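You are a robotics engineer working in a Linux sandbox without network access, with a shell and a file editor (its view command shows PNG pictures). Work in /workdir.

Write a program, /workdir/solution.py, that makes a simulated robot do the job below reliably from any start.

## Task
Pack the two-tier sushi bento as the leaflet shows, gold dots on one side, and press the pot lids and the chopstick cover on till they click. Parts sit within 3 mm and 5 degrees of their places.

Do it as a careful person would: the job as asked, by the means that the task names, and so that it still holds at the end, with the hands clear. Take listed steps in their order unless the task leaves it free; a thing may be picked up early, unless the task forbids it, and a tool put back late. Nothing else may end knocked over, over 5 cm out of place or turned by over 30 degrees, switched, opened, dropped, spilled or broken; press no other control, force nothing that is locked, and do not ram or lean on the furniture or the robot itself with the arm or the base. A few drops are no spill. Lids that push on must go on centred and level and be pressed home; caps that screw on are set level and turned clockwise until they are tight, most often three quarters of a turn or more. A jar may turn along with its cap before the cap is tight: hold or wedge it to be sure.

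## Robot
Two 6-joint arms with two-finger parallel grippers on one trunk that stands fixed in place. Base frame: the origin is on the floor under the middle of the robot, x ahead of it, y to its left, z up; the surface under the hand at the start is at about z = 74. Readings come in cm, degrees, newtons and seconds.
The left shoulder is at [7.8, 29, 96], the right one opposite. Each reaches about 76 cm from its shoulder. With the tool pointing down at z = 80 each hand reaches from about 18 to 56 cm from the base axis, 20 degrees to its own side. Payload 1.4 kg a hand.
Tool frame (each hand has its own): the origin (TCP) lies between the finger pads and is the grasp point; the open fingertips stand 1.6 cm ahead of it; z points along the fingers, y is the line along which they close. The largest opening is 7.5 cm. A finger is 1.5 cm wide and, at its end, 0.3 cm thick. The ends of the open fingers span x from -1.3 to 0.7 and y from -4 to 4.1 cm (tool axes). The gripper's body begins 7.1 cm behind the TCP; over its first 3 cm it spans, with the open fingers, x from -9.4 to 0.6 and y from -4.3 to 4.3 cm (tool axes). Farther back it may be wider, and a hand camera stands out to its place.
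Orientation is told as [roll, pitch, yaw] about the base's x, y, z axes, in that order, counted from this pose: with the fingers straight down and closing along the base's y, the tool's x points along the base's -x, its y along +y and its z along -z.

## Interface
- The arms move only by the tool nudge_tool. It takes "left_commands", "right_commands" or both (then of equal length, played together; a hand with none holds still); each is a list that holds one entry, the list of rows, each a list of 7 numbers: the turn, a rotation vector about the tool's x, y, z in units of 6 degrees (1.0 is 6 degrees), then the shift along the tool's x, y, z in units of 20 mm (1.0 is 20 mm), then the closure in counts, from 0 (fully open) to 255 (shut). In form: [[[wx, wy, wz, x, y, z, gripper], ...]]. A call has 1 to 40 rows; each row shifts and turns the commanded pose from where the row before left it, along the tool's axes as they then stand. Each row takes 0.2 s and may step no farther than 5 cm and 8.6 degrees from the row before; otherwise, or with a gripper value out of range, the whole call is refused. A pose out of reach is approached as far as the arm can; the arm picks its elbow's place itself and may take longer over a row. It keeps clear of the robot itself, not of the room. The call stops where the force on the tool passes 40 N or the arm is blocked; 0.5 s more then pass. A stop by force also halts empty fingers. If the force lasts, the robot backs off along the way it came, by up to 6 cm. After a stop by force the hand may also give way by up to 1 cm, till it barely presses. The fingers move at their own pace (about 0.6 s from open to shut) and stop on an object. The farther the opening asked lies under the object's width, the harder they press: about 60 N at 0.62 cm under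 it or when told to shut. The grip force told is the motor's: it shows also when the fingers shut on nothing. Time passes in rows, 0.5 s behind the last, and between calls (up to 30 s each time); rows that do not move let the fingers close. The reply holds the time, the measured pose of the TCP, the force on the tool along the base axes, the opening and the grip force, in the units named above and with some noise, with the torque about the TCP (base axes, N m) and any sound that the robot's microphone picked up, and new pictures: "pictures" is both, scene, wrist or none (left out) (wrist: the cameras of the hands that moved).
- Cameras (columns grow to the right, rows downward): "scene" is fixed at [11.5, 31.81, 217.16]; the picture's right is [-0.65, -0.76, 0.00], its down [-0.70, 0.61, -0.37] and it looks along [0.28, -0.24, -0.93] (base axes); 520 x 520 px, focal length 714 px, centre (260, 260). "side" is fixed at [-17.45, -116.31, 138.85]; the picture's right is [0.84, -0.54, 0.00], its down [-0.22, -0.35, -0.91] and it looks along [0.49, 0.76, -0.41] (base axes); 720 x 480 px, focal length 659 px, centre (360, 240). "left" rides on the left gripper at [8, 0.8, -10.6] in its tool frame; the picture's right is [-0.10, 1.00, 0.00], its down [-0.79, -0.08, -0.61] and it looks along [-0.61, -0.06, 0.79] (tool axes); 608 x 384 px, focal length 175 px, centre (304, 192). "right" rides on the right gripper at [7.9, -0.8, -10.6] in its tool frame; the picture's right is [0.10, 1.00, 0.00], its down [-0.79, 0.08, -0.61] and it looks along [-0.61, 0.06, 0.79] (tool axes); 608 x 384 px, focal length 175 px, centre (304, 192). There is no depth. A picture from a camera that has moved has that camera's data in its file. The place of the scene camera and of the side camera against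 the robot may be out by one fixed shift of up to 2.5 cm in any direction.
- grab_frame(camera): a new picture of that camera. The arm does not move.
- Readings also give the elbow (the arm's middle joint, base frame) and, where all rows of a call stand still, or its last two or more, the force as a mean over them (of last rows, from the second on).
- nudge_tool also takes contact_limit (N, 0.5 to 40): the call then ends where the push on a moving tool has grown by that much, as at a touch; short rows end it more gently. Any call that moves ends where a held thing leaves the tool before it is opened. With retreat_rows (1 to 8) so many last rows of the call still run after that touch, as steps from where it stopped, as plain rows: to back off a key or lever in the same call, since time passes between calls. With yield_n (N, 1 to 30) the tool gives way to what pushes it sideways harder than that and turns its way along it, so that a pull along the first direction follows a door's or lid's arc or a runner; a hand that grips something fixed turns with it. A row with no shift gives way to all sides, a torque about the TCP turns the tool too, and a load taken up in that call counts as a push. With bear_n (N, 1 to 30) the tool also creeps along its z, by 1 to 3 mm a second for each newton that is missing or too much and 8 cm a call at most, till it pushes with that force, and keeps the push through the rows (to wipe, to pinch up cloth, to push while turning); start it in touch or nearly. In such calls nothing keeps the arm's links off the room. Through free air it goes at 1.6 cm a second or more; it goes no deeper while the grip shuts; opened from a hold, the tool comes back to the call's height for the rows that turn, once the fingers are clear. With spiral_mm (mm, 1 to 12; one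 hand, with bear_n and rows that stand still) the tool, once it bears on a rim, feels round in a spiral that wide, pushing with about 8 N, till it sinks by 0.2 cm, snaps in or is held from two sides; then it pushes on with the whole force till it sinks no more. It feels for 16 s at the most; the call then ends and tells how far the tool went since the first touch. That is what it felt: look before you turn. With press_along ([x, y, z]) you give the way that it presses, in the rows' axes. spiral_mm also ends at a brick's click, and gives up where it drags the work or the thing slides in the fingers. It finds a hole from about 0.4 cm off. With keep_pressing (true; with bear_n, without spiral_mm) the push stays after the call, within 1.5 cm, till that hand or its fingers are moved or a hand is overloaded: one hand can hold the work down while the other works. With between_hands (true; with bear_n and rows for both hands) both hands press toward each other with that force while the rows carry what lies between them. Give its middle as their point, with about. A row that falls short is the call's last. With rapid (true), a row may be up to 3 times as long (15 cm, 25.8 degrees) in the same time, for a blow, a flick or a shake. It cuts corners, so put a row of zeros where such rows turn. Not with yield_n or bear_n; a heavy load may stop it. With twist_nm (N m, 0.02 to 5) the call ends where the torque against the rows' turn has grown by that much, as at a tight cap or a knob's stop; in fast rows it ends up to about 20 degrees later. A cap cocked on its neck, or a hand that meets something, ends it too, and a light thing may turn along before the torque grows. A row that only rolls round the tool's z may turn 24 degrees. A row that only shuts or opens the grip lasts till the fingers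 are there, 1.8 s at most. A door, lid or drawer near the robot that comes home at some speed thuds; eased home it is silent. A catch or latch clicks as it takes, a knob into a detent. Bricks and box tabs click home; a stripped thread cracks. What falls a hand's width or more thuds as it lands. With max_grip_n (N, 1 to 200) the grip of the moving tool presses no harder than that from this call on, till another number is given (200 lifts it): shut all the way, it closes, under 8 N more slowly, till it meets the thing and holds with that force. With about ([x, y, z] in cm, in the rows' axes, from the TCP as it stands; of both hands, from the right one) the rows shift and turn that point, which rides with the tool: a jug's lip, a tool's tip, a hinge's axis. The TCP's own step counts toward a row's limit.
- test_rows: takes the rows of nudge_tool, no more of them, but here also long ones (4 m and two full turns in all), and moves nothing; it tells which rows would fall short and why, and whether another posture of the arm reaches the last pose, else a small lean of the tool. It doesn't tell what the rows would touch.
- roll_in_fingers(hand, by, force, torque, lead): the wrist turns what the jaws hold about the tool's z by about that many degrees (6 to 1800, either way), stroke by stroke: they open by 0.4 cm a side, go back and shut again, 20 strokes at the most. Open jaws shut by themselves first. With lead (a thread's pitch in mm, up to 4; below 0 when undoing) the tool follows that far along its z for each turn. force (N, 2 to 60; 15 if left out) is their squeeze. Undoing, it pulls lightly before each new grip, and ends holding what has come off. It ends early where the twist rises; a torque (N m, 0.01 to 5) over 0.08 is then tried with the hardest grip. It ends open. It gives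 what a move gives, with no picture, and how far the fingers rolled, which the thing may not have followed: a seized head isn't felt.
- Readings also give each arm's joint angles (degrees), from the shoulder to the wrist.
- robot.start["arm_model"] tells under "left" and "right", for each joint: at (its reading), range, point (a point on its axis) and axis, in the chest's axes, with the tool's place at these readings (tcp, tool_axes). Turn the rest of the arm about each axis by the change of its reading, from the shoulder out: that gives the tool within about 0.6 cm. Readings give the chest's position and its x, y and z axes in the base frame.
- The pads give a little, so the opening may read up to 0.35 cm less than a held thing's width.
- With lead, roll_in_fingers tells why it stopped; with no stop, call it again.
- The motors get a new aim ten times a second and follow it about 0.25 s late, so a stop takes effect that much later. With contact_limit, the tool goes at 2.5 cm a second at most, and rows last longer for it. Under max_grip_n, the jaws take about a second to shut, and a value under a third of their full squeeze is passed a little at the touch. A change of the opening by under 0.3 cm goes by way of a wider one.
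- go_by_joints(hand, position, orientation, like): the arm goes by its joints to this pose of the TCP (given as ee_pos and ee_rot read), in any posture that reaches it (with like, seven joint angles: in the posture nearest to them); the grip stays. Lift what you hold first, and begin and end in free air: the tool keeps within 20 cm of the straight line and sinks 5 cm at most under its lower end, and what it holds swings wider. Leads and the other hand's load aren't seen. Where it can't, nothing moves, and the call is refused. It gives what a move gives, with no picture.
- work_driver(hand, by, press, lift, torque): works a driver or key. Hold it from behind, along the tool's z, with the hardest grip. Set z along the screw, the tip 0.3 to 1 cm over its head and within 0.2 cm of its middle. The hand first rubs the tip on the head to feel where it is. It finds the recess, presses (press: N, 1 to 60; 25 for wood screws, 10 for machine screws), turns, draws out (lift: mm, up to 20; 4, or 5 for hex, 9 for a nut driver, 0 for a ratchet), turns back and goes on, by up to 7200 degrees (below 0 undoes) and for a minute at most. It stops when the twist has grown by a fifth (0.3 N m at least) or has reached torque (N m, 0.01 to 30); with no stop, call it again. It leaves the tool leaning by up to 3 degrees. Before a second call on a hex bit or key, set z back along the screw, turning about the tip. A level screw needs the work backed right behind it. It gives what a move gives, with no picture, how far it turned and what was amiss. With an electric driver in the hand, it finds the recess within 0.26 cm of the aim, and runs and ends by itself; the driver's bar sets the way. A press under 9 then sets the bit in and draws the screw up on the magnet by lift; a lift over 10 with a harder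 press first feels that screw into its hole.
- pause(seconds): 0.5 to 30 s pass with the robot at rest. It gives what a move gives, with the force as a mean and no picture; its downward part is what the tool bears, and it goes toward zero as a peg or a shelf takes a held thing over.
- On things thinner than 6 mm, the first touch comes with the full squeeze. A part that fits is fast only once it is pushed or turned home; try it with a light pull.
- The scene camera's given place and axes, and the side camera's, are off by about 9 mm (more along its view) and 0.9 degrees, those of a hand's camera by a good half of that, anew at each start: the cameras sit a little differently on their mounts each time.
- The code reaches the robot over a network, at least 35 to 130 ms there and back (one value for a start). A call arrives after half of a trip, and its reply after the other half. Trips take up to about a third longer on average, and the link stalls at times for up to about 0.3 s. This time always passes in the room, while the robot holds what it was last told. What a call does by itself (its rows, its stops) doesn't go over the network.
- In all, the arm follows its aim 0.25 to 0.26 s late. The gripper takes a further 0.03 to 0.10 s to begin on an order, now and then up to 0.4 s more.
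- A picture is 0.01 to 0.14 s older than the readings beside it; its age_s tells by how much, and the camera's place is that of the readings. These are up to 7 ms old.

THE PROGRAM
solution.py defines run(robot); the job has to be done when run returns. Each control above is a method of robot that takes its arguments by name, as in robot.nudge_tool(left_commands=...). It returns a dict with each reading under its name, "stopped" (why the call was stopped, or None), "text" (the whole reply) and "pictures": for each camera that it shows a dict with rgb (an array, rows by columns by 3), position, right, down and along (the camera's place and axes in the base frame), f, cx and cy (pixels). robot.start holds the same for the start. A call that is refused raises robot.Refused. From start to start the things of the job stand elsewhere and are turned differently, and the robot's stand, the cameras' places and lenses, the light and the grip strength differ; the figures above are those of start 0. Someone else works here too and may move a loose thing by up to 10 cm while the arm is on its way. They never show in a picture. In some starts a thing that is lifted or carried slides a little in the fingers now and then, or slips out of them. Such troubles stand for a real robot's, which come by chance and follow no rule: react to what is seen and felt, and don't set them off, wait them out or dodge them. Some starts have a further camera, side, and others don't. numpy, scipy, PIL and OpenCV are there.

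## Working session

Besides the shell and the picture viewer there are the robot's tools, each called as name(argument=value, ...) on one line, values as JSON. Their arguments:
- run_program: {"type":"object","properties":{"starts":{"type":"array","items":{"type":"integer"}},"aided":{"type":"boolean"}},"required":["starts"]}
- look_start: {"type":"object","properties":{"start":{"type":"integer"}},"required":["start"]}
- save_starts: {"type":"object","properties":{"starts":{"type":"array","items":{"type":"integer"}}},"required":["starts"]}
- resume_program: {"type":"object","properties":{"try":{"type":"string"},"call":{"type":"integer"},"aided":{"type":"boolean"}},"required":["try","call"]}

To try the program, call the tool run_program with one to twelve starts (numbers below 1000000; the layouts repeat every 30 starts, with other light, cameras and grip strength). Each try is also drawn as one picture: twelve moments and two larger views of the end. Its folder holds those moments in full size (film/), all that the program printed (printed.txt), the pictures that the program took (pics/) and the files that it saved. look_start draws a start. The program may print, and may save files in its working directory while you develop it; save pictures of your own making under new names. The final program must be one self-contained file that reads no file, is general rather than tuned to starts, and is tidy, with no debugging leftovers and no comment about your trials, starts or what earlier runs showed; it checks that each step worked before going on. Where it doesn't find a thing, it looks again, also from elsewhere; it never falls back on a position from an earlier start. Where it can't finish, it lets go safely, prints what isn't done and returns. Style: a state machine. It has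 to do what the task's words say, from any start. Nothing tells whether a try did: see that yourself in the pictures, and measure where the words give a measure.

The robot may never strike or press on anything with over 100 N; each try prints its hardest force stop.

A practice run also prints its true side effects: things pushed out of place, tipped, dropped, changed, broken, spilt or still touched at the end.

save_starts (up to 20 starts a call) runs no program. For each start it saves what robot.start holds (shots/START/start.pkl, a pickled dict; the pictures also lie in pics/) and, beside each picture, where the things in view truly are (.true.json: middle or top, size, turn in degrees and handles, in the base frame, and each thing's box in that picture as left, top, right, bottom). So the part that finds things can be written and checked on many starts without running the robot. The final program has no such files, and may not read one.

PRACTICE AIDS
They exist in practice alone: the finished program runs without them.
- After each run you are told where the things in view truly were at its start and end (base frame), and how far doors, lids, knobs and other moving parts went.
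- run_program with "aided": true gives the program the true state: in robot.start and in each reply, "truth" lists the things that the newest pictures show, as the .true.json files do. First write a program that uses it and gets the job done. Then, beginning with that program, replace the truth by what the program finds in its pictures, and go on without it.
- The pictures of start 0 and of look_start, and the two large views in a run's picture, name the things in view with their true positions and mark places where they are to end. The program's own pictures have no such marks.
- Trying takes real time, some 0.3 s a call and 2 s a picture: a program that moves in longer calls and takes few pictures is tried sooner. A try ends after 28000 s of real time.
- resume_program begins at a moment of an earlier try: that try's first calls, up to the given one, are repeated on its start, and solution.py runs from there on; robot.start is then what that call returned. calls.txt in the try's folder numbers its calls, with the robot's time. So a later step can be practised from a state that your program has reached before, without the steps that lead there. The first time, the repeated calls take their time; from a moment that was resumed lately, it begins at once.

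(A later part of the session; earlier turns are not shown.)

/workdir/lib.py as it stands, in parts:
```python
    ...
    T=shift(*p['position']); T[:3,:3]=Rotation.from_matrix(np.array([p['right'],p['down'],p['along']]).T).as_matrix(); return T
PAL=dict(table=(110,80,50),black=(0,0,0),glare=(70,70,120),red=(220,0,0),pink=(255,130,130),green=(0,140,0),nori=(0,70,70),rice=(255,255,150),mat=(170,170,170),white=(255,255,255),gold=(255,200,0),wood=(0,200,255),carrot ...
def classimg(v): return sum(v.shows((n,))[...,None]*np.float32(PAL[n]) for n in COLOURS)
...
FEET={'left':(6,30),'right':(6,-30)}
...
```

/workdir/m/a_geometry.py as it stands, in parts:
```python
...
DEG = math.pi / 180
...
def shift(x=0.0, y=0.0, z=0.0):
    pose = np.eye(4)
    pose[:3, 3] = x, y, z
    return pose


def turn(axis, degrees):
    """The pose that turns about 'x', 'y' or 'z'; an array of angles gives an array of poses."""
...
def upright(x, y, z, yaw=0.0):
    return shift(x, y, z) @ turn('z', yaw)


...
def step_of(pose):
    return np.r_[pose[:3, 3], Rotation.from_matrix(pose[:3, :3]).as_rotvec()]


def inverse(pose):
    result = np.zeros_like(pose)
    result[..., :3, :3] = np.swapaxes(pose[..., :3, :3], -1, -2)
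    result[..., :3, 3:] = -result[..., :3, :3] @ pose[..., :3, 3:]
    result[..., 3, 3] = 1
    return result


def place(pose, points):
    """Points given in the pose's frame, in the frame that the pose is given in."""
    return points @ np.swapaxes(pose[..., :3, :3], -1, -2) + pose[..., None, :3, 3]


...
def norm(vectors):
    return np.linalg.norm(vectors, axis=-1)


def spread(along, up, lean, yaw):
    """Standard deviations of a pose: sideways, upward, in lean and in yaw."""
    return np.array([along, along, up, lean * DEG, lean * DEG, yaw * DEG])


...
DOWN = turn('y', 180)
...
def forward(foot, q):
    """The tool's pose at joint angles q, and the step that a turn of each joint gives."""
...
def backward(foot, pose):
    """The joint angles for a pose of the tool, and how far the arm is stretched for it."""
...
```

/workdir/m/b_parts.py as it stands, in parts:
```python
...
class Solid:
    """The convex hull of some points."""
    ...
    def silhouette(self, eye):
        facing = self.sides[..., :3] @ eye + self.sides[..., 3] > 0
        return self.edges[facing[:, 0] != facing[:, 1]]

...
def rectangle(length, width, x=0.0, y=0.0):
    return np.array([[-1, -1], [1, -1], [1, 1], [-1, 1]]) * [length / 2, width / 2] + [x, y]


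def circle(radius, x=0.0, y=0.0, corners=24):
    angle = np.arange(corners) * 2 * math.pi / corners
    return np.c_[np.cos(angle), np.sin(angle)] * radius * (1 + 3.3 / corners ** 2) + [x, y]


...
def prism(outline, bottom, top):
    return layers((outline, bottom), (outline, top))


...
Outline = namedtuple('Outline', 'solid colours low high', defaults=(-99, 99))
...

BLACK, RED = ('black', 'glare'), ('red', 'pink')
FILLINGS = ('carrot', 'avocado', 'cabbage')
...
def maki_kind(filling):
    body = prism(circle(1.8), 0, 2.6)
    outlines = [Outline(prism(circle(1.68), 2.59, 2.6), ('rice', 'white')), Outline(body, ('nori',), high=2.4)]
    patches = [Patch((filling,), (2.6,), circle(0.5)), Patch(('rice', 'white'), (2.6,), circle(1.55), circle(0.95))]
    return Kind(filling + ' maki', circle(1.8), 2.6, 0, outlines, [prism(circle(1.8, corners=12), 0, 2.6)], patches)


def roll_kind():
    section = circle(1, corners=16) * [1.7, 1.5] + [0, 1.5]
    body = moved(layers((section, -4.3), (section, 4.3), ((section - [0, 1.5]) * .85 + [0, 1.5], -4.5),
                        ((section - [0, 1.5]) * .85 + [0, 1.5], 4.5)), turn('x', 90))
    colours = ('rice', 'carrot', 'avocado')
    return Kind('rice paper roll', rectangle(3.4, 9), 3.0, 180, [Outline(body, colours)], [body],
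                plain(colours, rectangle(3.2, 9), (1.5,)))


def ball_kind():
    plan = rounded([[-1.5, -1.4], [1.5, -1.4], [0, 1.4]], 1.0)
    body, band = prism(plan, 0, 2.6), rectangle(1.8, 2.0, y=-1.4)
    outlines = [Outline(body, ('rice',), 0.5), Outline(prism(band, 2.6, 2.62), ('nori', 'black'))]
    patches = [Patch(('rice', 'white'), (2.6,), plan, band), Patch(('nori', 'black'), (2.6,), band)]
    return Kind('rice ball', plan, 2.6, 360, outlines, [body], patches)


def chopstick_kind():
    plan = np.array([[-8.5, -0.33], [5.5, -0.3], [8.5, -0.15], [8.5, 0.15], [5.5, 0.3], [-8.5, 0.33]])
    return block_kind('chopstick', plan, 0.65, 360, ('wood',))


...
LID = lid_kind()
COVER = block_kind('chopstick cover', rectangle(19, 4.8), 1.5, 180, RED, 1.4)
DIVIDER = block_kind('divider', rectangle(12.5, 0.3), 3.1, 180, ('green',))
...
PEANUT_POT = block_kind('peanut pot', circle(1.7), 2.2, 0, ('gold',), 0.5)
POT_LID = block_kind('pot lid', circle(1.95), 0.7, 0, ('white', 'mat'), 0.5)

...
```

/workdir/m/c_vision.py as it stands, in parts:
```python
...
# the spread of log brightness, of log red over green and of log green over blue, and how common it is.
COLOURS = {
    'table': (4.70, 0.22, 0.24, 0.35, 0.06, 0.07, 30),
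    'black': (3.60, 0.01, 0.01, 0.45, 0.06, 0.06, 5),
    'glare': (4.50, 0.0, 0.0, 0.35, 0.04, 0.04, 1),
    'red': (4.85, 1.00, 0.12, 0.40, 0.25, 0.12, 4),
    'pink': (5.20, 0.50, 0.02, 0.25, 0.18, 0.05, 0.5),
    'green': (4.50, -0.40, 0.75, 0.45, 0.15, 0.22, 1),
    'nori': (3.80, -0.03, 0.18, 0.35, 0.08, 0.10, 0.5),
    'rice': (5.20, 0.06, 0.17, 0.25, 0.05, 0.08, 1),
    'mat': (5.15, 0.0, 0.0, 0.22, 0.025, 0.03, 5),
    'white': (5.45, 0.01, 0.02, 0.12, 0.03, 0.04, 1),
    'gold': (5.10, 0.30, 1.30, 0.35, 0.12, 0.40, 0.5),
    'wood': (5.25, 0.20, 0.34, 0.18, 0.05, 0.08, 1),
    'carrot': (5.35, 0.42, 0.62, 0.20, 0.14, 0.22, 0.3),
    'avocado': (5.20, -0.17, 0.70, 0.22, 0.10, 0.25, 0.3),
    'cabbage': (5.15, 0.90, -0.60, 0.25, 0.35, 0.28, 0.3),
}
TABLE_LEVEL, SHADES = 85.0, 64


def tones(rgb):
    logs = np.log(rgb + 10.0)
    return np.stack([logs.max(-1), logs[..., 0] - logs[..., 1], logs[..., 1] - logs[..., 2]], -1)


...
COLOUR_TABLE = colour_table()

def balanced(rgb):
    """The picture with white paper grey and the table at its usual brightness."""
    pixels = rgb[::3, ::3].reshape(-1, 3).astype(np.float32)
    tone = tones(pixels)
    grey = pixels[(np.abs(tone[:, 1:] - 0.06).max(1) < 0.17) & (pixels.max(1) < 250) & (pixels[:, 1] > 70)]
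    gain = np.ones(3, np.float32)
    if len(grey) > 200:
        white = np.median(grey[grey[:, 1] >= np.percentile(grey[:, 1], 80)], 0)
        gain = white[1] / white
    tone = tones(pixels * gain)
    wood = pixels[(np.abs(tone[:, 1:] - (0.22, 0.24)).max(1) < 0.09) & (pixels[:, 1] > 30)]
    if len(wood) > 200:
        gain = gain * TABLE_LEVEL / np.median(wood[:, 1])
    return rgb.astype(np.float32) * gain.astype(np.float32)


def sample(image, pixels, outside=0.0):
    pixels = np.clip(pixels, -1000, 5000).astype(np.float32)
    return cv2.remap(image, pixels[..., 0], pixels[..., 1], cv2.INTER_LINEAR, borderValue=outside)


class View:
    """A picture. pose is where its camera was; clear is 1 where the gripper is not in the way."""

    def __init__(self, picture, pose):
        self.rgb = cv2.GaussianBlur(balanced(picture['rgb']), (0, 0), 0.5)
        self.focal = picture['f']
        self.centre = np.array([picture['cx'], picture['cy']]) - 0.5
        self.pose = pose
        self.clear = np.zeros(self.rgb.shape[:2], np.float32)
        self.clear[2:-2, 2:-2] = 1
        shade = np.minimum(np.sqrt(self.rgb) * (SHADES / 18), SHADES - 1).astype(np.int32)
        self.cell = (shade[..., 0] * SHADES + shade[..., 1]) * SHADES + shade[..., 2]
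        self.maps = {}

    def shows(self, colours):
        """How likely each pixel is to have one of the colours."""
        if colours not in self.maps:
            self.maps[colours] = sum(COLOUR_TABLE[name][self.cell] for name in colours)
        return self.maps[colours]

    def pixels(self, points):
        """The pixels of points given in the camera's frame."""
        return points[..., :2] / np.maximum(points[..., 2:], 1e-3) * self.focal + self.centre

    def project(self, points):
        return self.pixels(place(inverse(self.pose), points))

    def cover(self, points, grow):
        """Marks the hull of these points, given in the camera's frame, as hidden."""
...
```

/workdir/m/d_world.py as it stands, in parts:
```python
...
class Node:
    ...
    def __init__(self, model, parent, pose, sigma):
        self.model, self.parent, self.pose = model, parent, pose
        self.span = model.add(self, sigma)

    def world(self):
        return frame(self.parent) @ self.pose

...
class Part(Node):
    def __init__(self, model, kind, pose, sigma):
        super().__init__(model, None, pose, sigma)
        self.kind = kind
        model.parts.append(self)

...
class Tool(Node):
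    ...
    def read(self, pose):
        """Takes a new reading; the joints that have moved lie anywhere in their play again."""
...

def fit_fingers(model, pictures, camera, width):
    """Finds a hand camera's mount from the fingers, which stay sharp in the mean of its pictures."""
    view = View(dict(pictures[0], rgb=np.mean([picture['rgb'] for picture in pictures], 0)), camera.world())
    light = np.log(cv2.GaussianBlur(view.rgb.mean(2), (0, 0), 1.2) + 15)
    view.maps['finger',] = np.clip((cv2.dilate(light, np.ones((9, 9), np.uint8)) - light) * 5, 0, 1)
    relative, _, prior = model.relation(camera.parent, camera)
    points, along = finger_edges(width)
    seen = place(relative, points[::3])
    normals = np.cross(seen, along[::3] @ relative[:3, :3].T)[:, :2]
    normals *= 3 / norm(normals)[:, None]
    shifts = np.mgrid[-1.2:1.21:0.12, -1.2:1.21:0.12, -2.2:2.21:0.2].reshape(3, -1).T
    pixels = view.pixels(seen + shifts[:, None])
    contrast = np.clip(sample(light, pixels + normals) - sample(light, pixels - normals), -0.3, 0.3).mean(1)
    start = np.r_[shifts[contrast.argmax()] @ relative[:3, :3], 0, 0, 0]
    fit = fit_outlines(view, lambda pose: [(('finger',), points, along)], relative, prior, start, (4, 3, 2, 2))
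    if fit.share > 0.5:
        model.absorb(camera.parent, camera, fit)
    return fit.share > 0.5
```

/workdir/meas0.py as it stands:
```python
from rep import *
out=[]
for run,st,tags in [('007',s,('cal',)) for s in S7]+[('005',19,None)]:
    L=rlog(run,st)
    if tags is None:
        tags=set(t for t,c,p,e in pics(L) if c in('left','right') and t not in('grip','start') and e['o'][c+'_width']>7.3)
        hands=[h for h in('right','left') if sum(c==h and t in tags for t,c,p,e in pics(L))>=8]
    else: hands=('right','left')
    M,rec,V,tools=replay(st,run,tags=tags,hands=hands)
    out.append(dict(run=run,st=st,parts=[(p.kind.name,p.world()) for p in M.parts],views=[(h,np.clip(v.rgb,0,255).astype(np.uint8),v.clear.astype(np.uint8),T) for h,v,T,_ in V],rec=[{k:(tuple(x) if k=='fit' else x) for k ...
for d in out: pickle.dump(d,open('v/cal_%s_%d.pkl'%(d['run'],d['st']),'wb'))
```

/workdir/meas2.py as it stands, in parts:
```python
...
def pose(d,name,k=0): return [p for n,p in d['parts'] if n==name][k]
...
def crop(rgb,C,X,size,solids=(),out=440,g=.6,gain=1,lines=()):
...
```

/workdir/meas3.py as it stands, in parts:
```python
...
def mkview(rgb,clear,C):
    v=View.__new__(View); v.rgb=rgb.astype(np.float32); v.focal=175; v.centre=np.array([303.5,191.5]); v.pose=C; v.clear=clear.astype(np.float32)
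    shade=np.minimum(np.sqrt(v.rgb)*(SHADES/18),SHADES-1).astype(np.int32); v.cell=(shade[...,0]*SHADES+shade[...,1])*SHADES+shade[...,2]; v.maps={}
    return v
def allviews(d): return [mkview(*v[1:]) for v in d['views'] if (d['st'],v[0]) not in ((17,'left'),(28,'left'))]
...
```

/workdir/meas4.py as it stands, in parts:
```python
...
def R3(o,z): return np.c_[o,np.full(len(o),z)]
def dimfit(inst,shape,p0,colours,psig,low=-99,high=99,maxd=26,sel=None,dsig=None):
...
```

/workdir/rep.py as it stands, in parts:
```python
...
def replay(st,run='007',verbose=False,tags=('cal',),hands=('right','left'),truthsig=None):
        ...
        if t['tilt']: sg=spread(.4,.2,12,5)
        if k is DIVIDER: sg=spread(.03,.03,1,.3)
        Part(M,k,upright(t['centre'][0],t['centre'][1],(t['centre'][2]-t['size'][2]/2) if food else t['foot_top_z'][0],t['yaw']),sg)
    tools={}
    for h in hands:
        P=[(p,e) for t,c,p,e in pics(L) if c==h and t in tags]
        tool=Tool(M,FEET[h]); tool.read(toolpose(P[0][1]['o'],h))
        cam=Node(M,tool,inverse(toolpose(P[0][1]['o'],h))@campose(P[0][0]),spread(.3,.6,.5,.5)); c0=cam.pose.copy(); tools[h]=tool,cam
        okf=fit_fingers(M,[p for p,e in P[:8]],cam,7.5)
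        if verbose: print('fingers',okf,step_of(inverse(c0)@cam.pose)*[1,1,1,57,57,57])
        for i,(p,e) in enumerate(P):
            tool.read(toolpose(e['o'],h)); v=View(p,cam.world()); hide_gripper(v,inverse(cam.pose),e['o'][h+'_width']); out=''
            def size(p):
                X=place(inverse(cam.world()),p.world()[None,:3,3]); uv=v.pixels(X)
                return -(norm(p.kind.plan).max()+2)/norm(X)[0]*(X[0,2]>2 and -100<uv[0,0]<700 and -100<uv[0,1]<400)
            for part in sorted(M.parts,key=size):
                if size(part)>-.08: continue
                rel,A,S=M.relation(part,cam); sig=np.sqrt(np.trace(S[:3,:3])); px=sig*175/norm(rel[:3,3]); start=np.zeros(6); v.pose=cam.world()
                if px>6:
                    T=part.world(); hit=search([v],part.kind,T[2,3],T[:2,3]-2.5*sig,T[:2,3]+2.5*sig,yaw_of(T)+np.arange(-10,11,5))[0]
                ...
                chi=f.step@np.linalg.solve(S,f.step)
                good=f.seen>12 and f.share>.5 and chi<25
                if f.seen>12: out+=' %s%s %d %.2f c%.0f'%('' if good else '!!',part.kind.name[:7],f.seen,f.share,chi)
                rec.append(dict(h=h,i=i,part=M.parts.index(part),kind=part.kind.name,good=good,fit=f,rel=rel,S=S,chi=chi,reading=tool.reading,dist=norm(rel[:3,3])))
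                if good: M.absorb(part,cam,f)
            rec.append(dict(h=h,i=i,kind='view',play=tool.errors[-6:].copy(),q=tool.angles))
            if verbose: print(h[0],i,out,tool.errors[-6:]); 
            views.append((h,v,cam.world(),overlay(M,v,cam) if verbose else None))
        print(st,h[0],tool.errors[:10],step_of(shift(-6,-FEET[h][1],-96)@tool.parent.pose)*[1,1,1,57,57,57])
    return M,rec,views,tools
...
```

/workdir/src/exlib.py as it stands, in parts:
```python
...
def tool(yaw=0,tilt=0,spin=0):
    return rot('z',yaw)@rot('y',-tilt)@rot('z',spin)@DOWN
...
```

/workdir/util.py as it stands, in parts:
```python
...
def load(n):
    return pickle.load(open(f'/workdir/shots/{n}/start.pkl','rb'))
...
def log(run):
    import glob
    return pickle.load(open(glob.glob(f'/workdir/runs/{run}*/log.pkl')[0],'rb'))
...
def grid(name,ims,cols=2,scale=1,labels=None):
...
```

View /workdir/v/a.png

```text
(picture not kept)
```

```bash
cd /workdir && python -c "
import json
d=json.load(open('shots/0/pics/000_scene.true.json')); print(list(d)); print([t for t in d['things'] if 'rice' in t['name']])" && cat > meas6.py <<'EOF'
from meas4 import *
D={st:dat('007',st) for st in (0,7,12,24,26)}; V={st:[mkview(*v[1:]) for v in d['views'] if v[0]=='left'] for st,d in D.items()}
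FOOD=('rice','white','mat','wood','carrot','avocado')
def tri(p): return (np.array([[-p[0],p[1]],[p[0],p[1]],[0,p[2]]])[:,None]+circle(p[3],corners=24)).reshape(-1,2)
def tri2(p,d): return (np.array([[-p[0],p[1]],[p[0],p[1]],[0,p[2]]])[:,None]+circle(p[3]-d,corners=24)).reshape(-1,2)
ball=lambda p:np.vstack([R3(tri(p),p[4]),R3(tri(p),2.6-p[4]),R3(tri2(p,p[4]),0),R3(tri2(p,p[4]),2.6)])
def roll(p):
    s=circle(1,corners=24)*[p[0],p[1]]
    return np.vstack([np.c_[s[:,0]*k,np.full(24,y*sg),s[:,1]*k+1.5] for sg in(-1,1) for y,k in((p[2]-p[3],1),(p[2],1-p[3]/1.6))])
sig=spread(.1,.15,6,3)
pb,Pb=dimfit([(V[s],pose(D[s],'rice ball')) for s in D],ball,np.array([1.5,-1.4,1.4,1.,.2]),('rice',),sig,dsig=np.array([.5,.5,.5,.5,.1]))
pr,Pr=dimfit([(V[s],pose(D[s],'rice paper roll')) for s in D],roll,np.array([1.7,1.5,4.5,.3]),('rice','carrot','avocado'),sig,dsig=np.array([.3,.3,.3,.2]))
inst=[(V[s],pose(D[s],n+' maki',k)) for s in (0,24,26) for n in FILLINGS for k in(0,1)][:12]
pm,Pm=dimfit(inst,lambda p:np.vstack([R3(circle(p[0]),2.6),R3(circle(p[0]),2.58)]),np.array([1.68]),('rice','white','wood'),spread(.1,.2,6,.1),maxd=20)
ims=[]
def show(Vs,P,S,X,size,n,**k):
    c=sorted([v for v in Vs if sample(v.clear,v.project(place(P,X[None]))[None])[0,0]>.99 and place(inverse(v.pose)@P,X[None])[0,2]>3],key=lambda v:norm(v.pose[:3,3]-place(P,X[None])[0]))[:n]
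    for v in c: ims.append(crop(v.rgb.astype(np.uint8),inverse(P)@v.pose,X,size,[],lines=[e for s in S for e in s.silhouette((inverse(P)@v.pose)[:3,3])],**k))
for k,s in enumerate(list(D)[:4]): show(V[s],Pb[k],[Solid(ball(pb)),prism(rectangle(1.8,2.0,y=-1.4),2.6,2.62)],np.array([0,0,1.5]),9,1,g=1.1)
for k,s in enumerate(list(D)[:4]): show(V[s],Pr[k],[Solid(roll(pr))],np.array([0,0,1.5]),12,1,g=1.1)
grid('a',ims,4)
EOF
export OMP_NUM_THREADS=1 OPENBLAS_NUM_THREADS=1; time python meas6.py 2>&1 | tail -5 | cut -c1-200
```

```text
['time_s', 'things']
[{'name': 'rice paper roll', 'centre': [65.9, 12.6, 76.1], 'size': [3.4, 9.0, 3.0], 'yaw': -65.0, 'tilt': 0, 'foot_top_z': [74.6, 77.6], 'box': [142, 267, 184, 297]}, {'name': 'rice ball', 'centre': [46.1, 9.1, 75.7], 'size': [5.0, 4.8, 2.6], 'yaw': 106.0, 'tilt': 7, 'foot_top_z': [74.0, 77.4]}]
('rice',) dims [1.548, -1.442, 1.417, 0.856, 0.257] sd [0.06 0.18 0.19 0.05 0.04] views 34 mad 0.7030491297315109
('rice', 'carrot', 'avocado') dims [1.625, 1.008, 4.408, 0.311] sd [0.06 0.1  0.05 0.1 ] views 20 mad 0.721209753848143
('rice', 'white', 'wood') dims [1.678] sd [0.02] views 6 mad 0.12925664062778708
real	0m6.219s
user	0m5.356s
sys	0m0.670s
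```

```bash
cd /workdir && python - <<'EOF'
s=open('m/c_vision.py').read()
a=s.index("COLOURS = {"); b=s.index("TABLE_LEVEL, SHADES")
s=s[:a]+'''COLOURS = {
    'table': (4.65, 0.22, 0.23, 0.35, 0.05, 0.06, 30),
    'sheen': (4.88, 0.12, 0.10, 0.13, 0.04, 0.05, 3),
    'black': (3.60, 0.02, -0.01, 0.45, 0.05, 0.05, 5),
    'glare': (4.50, 0.0, -0.01, 0.35, 0.035, 0.035, 1),
    'red': (4.70, 0.98, 0.12, 0.35, 0.20, 0.09, 4),
    'pink': (5.00, 0.52, 0.03, 0.25, 0.16, 0.05, 0.5),
    'green': (4.35, -0.27, 0.78, 0.35, 0.09, 0.17, 1),
    'nori': (3.78, -0.01, 0.18, 0.30, 0.08, 0.09, 0.5),
    'rice': (5.18, 0.10, 0.23, 0.16, 0.045, 0.06, 1),
    'cream': (5.25, 0.02, 0.11, 0.20, 0.04, 0.04, 1),
    'white': (5.22, 0.0, 0.0, 0.24, 0.025, 0.025, 5),
    'gold': (4.85, 0.27, 0.92, 0.35, 0.09, 0.22, 0.5),
    'bamboo': (5.15, 0.19, 0.33, 0.20, 0.045, 0.07, 1),
    'carrot': (5.28, 0.50, 0.70, 0.17, 0.12, 0.20, 0.3),
    'avocado': (5.13, -0.21, 0.72, 0.16, 0.08, 0.22, 0.3),
    'cabbage': (5.15, 0.95, -0.66, 0.18, 0.30, 0.24, 0.3),
}
'''+s[b:]
a=s.index("def balanced(rgb)"); b=s.index("def sample(")
s=s[:a]+'''def colour_gain(pictures):
    """The gains that make a camera show white things grey and the table at its usual brightness."""
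    pixels = np.vstack([cv2.blur(picture['rgb'], (3, 3))[::3, ::3].reshape(-1, 3) for picture in pictures])
    pixels = pixels[pixels.max(1) < 245].astype(np.float32)
    cast, bins = np.log((pixels[:, :2] + 1) / (pixels[:, 1:] + 1)), np.arange(-0.12, 0.2, 0.005)
    counts = np.histogram2d(*cast.T, bins, weights=pixels[:, 1] ** 4)[0]
    red, blue = bins[list(np.unravel_index(cv2.GaussianBlur(counts, (0, 0), 2).argmax(), counts.shape))] + 0.0025
    gain = np.exp([-red, 0, blue])
    table = np.abs(tones(pixels * gain)[:, 1:] - COLOURS['table'][1:3]).max(1) < 0.06
    return (gain * TABLE_LEVEL / np.median(pixels[table & (pixels[:, 1] > 30), 1])).astype(np.float32)


def balanced(rgb, gain):
    """The picture with these gains; a channel that is overexposed is at least as bright as the others."""
    result = rgb.astype(np.float32) * gain
    return np.where(rgb > 248, result.max(2, keepdims=True), result)


'''+s[b:]
s=s.replace("def __init__(self, picture, pose):\n        self.rgb = cv2.GaussianBlur(balanced(picture['rgb']), (0, 0), 0.5)","def __init__(self, picture, gain, pose):\n        self.rgb = cv2.GaussianBlur(balanced(picture['rgb'], gain), (0, 0), 0.5)")
s=s.replace('''            self.maps[colours] = sum(COLOUR_TABLE[name][self.cell] for name in colours)
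        return self.maps[colours]
''','''            self.maps[colours] = sum(COLOUR_TABLE[name][self.cell] for name in colours)
            if colours == WOOD:
                self.maps[colours] *= self.stands_out()
        return self.maps[colours]

    def stands_out(self):
        """How much yellower and lighter than its surroundings a narrow thing is at each pixel."""
        light = np.log(np.clip(self.rgb @ np.float32([0.5, 1, -0.5]), 0, None) + 10)
        size = 27 if self.focal < 400 else 11
        return np.clip(cv2.morphologyEx(light, cv2.MORPH_TOPHAT, np.ones((size, size), np.uint8)) * 5 - 0.5, 0, 1)
''')
open('m/c_vision.py','w').write(s)
s=open('m/b_parts.py').read()
s=s.replace("BLACK, RED = ('black', 'glare'), ('red', 'pink')","BLACK, RED, WOOD = ('black', 'glare'), ('red', 'pink'), ('table', 'bamboo', 'rice')\nRICE, WRAP = ('rice', 'cream', 'bamboo', 'white'), ('cream', 'rice', 'bamboo', 'carrot', 'avocado')")
s=s.replace("('rice', 'white')","RICE").replace("colours = ('rice', 'carrot', 'avocado')","colours = WRAP").replace("Outline(body, ('rice',), 0.5)","Outline(body, ('rice', 'cream'), 0.5)").replace("('wood',)","WOOD").replace("circle(1.95), 0.7, 0, ('white', 'mat'), 0.5)","circle(1.95), 1.1, 0, ('white',), 1.0)").replace("rectangle(19, 4.8), 1.5, 180, RED, 1.4","rectangle(19, 4.7), 1.8, 180, RED, 1.7")
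open('m/b_parts.py','w').write(s)
s=open('m/d_world.py').read()
s=s.replace("def fit_fingers(model, pictures, camera, width):","def fit_fingers(model, pictures, gain, camera, width):").replace("for picture in pictures], 0)), camera.world())","for picture in pictures], 0)), gain, camera.world())")
open('m/d_world.py','w').write(s)
s=open('rep.py').read()
s=s.replace("okf=fit_fingers(M,[p for p,e in P[:8]],cam,7.5)","gain=colour_gain([p for p,e in P[:16]]); okf=fit_fingers(M,[p for p,e in P[:8]],gain,cam,7.5)").replace("v=View(p,cam.world())","v=View(p,gain,cam.world())")
s=s.replace("print(st,h[0],tool.errors[:10],step_of(shift(-6,-FEET[h][1],-96)@tool.parent.pose)*[1,1,1,57,57,57])","print(st,h[0],gain,tool.errors[1:6],{k:round(float(np.mean(a)),2) for k in('carrot m','avocado ','rice bal','rice pap','divider','lid') if (a:=[r['fit'].share for r in rec if r['h']==h and r['kind'][:8]==k and r['fit'].seen>25])})")
open('rep.py','w').write(s)
s=open('lib.py').read()
s=s.replace("mat=(170,170,170),","sheen=(150,120,110),cream=(200,255,220),").replace("wood=(0,200,255)","bamboo=(0,200,255)")
open('lib.py','w').write(s)
s=open('meas6.py').read()
s=s.replace("('rice',),sig","('rice','cream'),sig").replace("('rice','carrot','avocado'),sig","WRAP,sig").replace("('rice','white','wood')","RICE")
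s=s.replace("grid('a',ims,4)",'''D={st:dat(run,st) for run,st in [('005',19)]+[('007',s) for s in (0,12)]}; V={st:allviews(d) for st,d in D.items()}; inst=[]
for s,cs in ((19,[(4.35,-12.85,-2),(4.25,-16.4,-2)]),(0,[(-2.6,-12.45,-7),(-3.05,-16.05,-7)]),(12,[(2.9,-14.7,-3.7),(2.65,-18.3,-3.7)])):
    inst+=[(V[s],pose(D[s],'black tier')@upright(x,y,1.0,a)) for x,y,a in cs]
sq=lambda w,h,x,z:np.array([[x,a*w/2,z+b*h/2] for a in(-1,1) for b in(-1,1)])
chop=lambda p:np.vstack([sq(p[1],p[5],-p[0]/2,p[4]),sq(p[1],p[5],p[2],p[4]),sq(p[3],p[6],p[0]/2,p[4])])
p,Ps=dimfit(inst,chop,np.array([17,.65,5.5,.3,.5,.65,.3]),WOOD,spread(.3,.02,.1,1),sel=lambda P:(np.abs(np.abs(P[:,0])-5.25)>1.0),dsig=np.array([.5,.2,1,.2,.5,.2,.2]))
show(V[19],Ps[0],[Solid(chop(p))],np.array([6,-1,0.]),9,2,g=.9); show(V[19],Ps[0],[Solid(chop(p))],np.array([-6,-1,0.]),9,2,g=.9)
grid('a',ims,4)''')
open('meas6.py','w').write(s)
EOF
export OMP_NUM_THREADS=1 OPENBLAS_NUM_THREADS=1; python meas0.py 2>&1 | cut -c1-200; python meas6.py 2>&1 | tail -5 | cut -c1-200
```

```text
0 r [1.01 1.05 1.1 ] [ 0.54  0.56 -0.74  0.39 -0.01] {'carrot m': 0.71, 'avocado ': 0.79, 'rice bal': 0.69, 'rice pap': 0.6, 'divider': 0.77, 'lid': 0.91}
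0 l [1.21 1.31 1.39] [ 0.7  -2.07  4.52  0.23  9.21] {'carrot m': 0.07, 'avocado ': 0.11, 'rice bal': 0.08, 'rice pap': 0.12, 'divider': 0.48, 'lid': 0.16}
3 r [0.98 1.04 1.07] [ 0.65 -0.09 -0.07 -0.9   3.21] {'carrot m': 0.72, 'avocado ': 0.59, 'rice bal': 0.61, 'rice pap': 0.62, 'lid': 0.86}
3 l [0.6  0.64 0.65] [ 0.88 -0.23  3.02 -1.01  0.87] {'carrot m': 0.62, 'avocado ': 0.59, 'rice bal': 0.46, 'rice pap': 0.27, 'divider': 0.68, 'lid': 0.6}
7 r [1.13 1.12 1.16] [ 0.89 -0.68 -0.09 -2.12 -0.11] {'carrot m': 0.4, 'rice bal': 0.58, 'rice pap': 0.46, 'lid': 0.9}
7 l [1.2  1.21 1.22] [-1.11 -0.11  2.67 -1.03 -4.75] {'carrot m': 0.13, 'avocado ': 0.11, 'rice bal': 0.24, 'rice pap': 0.08, 'divider': 0.37, 'lid': 0.42}
12 r [1.14 1.2  1.27] [ 0.51  0.4  -0.83  0.26 -1.52] {'avocado ': 0.8, 'rice bal': 0.54, 'rice pap': 0.59, 'divider': 0.7, 'lid': 0.86}
12 l [1.2  1.27 1.36] [ 0.83  0.59  0.95 -1.66 -1.34] {'carrot m': 0.62, 'avocado ': 0.73, 'rice bal': 0.44, 'rice pap': 0.61, 'divider': 0.73, 'lid': 0.74}
17 r [0.76 0.83 0.9 ] [0.16 0.24 3.69 1.33 0.38] {'carrot m': 0.79, 'avocado ': 0.72, 'rice bal': 0.61, 'rice pap': 0.72, 'divider': 0.59, 'lid': 0.8}
17 l [0.84 0.88 0.93] [ 0.5  -1.68 -2.58 -1.92  2.9 ] {'carrot m': 0.05, 'avocado ': 0.07, 'rice bal': 0.05, 'rice pap': 0.19, 'divider': 0.45, 'lid': 0.17}
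24 r [0.93 0.96 1.03] [ 0.11  0.69 -3.46 -1.41  2.29] {'carrot m': 0.65, 'avocado ': 0.76, 'divider': 0.72, 'lid': 0.76}
24 l [1.11 1.23 1.41] [ 0.5  -0.74  0.38 -3.19  1.62] {'carrot m': 0.54, 'avocado ': 0.57, 'rice bal': 0.6, 'rice pap': 0.52, 'divider': 0.69, 'lid': 0.79}
26 r [1.   1.08 1.14] [0.34 0.07 3.59 1.33 1.57] {'carrot m': 0.73, 'avocado ': 0.56, 'rice bal': 0.73, 'rice pap': 0.69, 'divider': 0.65, 'lid': 0.74}
26 l [1.23 1.29 1.32] [ 1.74 -0.18  3.7  -1.97  0.32] {'carrot m': 0.39, 'avocado ': 0.34, 'rice bal': 0.55, 'rice pap': 0.43, 'divider': 0.65}
28 r [0.91 0.97 1.04] [0.3  0.5  1.52 1.6  2.64] {'carrot m': 0.49, 'avocado ': 0.7, 'rice bal': 0.6, 'rice pap': 0.56, 'divider': 0.7, 'lid': 0.93}
28 l [1.06 1.12 1.18] [-0.77  4.18 -5.81  1.18 -0.9 ] {'carrot m': 0.32, 'avocado ': 0.25, 'rice bal': 0.24, 'rice pap': 0.37, 'divider': 0.36, 'lid': 0.64}
19 r [1.06 1.16 1.3 ] [0.03 0.22 3.57 2.45 5.43] {'carrot m': 0.72, 'avocado ': 0.76, 'rice bal': 0.7, 'rice pap': 0.45, 'lid': 0.42}
('rice', 'cream') dims [1.725, -1.489, 1.477, 0.733, 0.303] sd [0.12 0.14 0.17 0.11 0.09] views 27 mad 0.8069869423960228
('cream', 'rice', 'bamboo', 'carrot', 'avocado') dims [1.596, 0.825, 4.379, 0.396] sd [0.12 0.26 0.06 0.13] views 17 mad 0.8545727860423185
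('rice', 'cream', 'bamboo', 'white') dims [1.657] sd [0.03] views 3 mad 0.05942997296170119
('table', 'bamboo', 'rice') dims [16.903, 0.585, 5.619, -0.207, 0.787, -0.003, 0.343] sd [0.1  0.02 0.28 0.25 0.03 0.08 0.21] views 56 mad 0.28263919307679686
```

```bash
cd /workdir && cat > src/ex6.py <<'EOF'
def run(robot):
    import pickle
    foot=(6,-30); rd=lambda o:(lambda T:T)(np.block([[Rotation.from_euler('xyz',o['right_ee_rot'],degrees=True).as_matrix()@DOWN[:3,:3],np.array(o['right_ee_pos'])[:,None]],[np.zeros((1,3)),np.ones((1,1))]]))
    S=dict(aim=rd(robot.start),read=rd(robot.start)); rng=np.random.default_rng(0); log=[]
    Q=lambda T:backward(foot,T)[0]
    off=inverse(forward(foot,Q(S['aim']))[0])@S['aim']
    F=lambda q:forward(foot,q)[0]
    def send(qs,hold=0):
        rows=[]
        for q in qs:
            T=F(q); s=step_of(inverse(S['aim'])@T); rows.append([*map(float,s[3:]/(6*DEG)),*map(float,s[:3]/2),0]); S['aim']=T
        o=robot.nudge_tool(right_commands=[rows+[[0]*7]*hold]); S['read']=rd(o)
    def go(q,n,hold=0): q0=Q(S['aim']); send([q0+(q-q0)*(i+1)/n for i in range(n)],hold)
    DB=np.array([.16,.4,.3,.3,.23,.27]); out={}
    for base in (shift(*foot,86)@turn('z',10)@shift(34)@turn('z',-30)@DOWN,shift(*foot,86)@turn('z',25)@shift(46)@turn('y',-12)@DOWN):
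        go(Q(shift(z=3)@base),20)
        for rep in range(4):
            for mode in 'ABDW':
                tgt=shift(*rng.uniform(-.5,.5,3))@base; qt=Q(tgt); go(Q(shift(*rng.uniform(-1,1,2),3)@base),4); go(qt,4,1); E=[]; sgn=np.sign(qt-Q(S['read']))
                for it in range(5):
                    e=qt-Q(S['read']); E.append(S['read'][:3,3]-tgt[:3,3]); qa=Q(S['aim'])
                    if mode=='A': go(qa+e,1,1)
                    if mode=='B':
                        m=np.abs(e)>[.04,.04,.05,.1,.1,.15]; flip=m&(np.sign(e)!=sgn); go(qa+m*e+flip*np.sign(e)*DB*1.6,1,1); sgn=np.where(m,np.sign(e),sgn)
                    if mode=='D':
                        q=qa+e; up=Q(shift(z=1.2)@F(q)); sw=np.array([.6,0,0,0,.8,.8]); send([up+sw,up+sw,up,up,(2*up+q)/3,(up+2*q)/3,q],1)
                    if mode=='W':
                        q=qa+e*(it>0); d=DB*np.array([1,1,-1,1,1,1]); send([q+d*a for a in(2.4,2.4,-2,-2,1.7,1.7,-1.4,-1.4,1.1,1.1,-.8,-.8,0)],1)
                E.append(S['read'][:3,3]-tgt[:3,3]); out.setdefault(mode,[]).append(E)
    np.set_printoptions(precision=2,suppress=True,linewidth=200)
    for m,E in out.items(): print(m,'xy mm',np.sqrt((np.array(E)[...,:2]**2).sum(-1).mean(0))*10,'z',np.sqrt((np.array(E)[...,2]**2).mean(0))*10)
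EOF
cat m/a_geometry.py src/ex6.py > solution.py
```

```text
(no output)
```

run_program(starts=[3])

```text
start 3: the program ran to its end; ended at 420 s after 226 calls; force stops 0; side effects: none; picture: runs/009_start3/film.png
truly, at the start (base frame, cm): black bento tier middle [49.1, -21.3, 76.1], turned -95.0 degrees; red bento tier middle [56.7, -47.8, 76.4], turned -83.0 degrees; bento divider middle [30.4, 17.7, 75.9], turned -87.0 degrees; bento divider middle [33.5, 17.9, 75.9], turned -87.0 degrees; bento divider middle [36.7, 18.1, 75.9], turned -87.0 degrees; carrot maki middle [59.3, -2.1, 75.9], turned -13.0 degrees; carrot maki middle [44.2, 21.1, 75.6], turned 0.0 degrees; avocado maki middle [30.8, -7.4, 75.3], turned -135.0 degrees; avocado maki middle [29.9, 5.7, 75.3], turned 92.0 degrees; cabbage maki middle [53.2, -3.4, 75.9], turned -134.0 degrees; cabbage maki middle [56.2, 27.8, 75.3], turned -78.0 degrees; rice paper roll middle [43.4, -0.6, 75.5], turned 177.0 degrees; rice ball middle [46.6, 11.5, 75.9], turned 179.0 degrees; peanut sauce pot middle [31.7, -59.0, 75.1], turned 1.0 degrees; chilli sauce pot middle [44.5, -62.9, 75.1], turned 96.0 degrees; bento lid middle [38.8, -44.4, 75.2], turned -83.0 degrees
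truly, at the end (base frame, cm): black bento tier middle [49.1, -21.3, 76.1], turned -95.0 degrees; red bento tier middle [56.7, -47.8, 76.4], turned -83.0 degrees; bento divider middle [30.4, 17.7, 75.9], turned -87.0 degrees; bento divider middle [33.5, 17.9, 75.9], turned -87.0 degrees; bento divider middle [36.7, 18.1, 75.9], turned -87.0 degrees; carrot maki middle [59.3, -2.1, 75.9], turned -13.0 degrees; carrot maki middle [44.2, 21.1, 75.6], turned 0.0 degrees; avocado maki middle [30.8, -7.4, 75.3], turned -135.0 degrees; avocado maki middle [29.9, 5.7, 75.3], turned 92.0 degrees; cabbage maki middle [53.2, -3.4, 75.9], turned -134.0 degrees; cabbage maki middle [56.2, 27.8, 75.3], turned -78.0 degrees; rice paper roll middle [43.4, -0.6, 75.5], turned 177.0 degrees; rice ball middle [46.6, 11.5, 75.9], turned 179.0 degrees; peanut sauce pot middle [31.7, -59.0, 75.1], turned 1.0 degrees; chilli sauce pot middle [44.5, -62.9, 75.1], turned 96.0 degrees; bento lid middle [38.8, -44.4, 75.2], turned -83.0 degrees
A xy mm [1.89 1.1  0.78 0.7  0.75 0.47] z [3.48 2.55 1.56 1.09 0.97 0.83]
B xy mm [1.62 1.19 0.93 1.19 1.55 1.28] z [3.96 1.68 1.07 0.59 1.17 0.73]
D xy mm [1.58 1.67 1.07 0.85 0.85 0.74] z [3.14 1.56 1.63 1.66 1.73 0.72]
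W xy mm [1.5  0.83 0.98 0.83 0.93 0.79] z [2.97 0.65 0.79 0.92 0.8  0.54]
```

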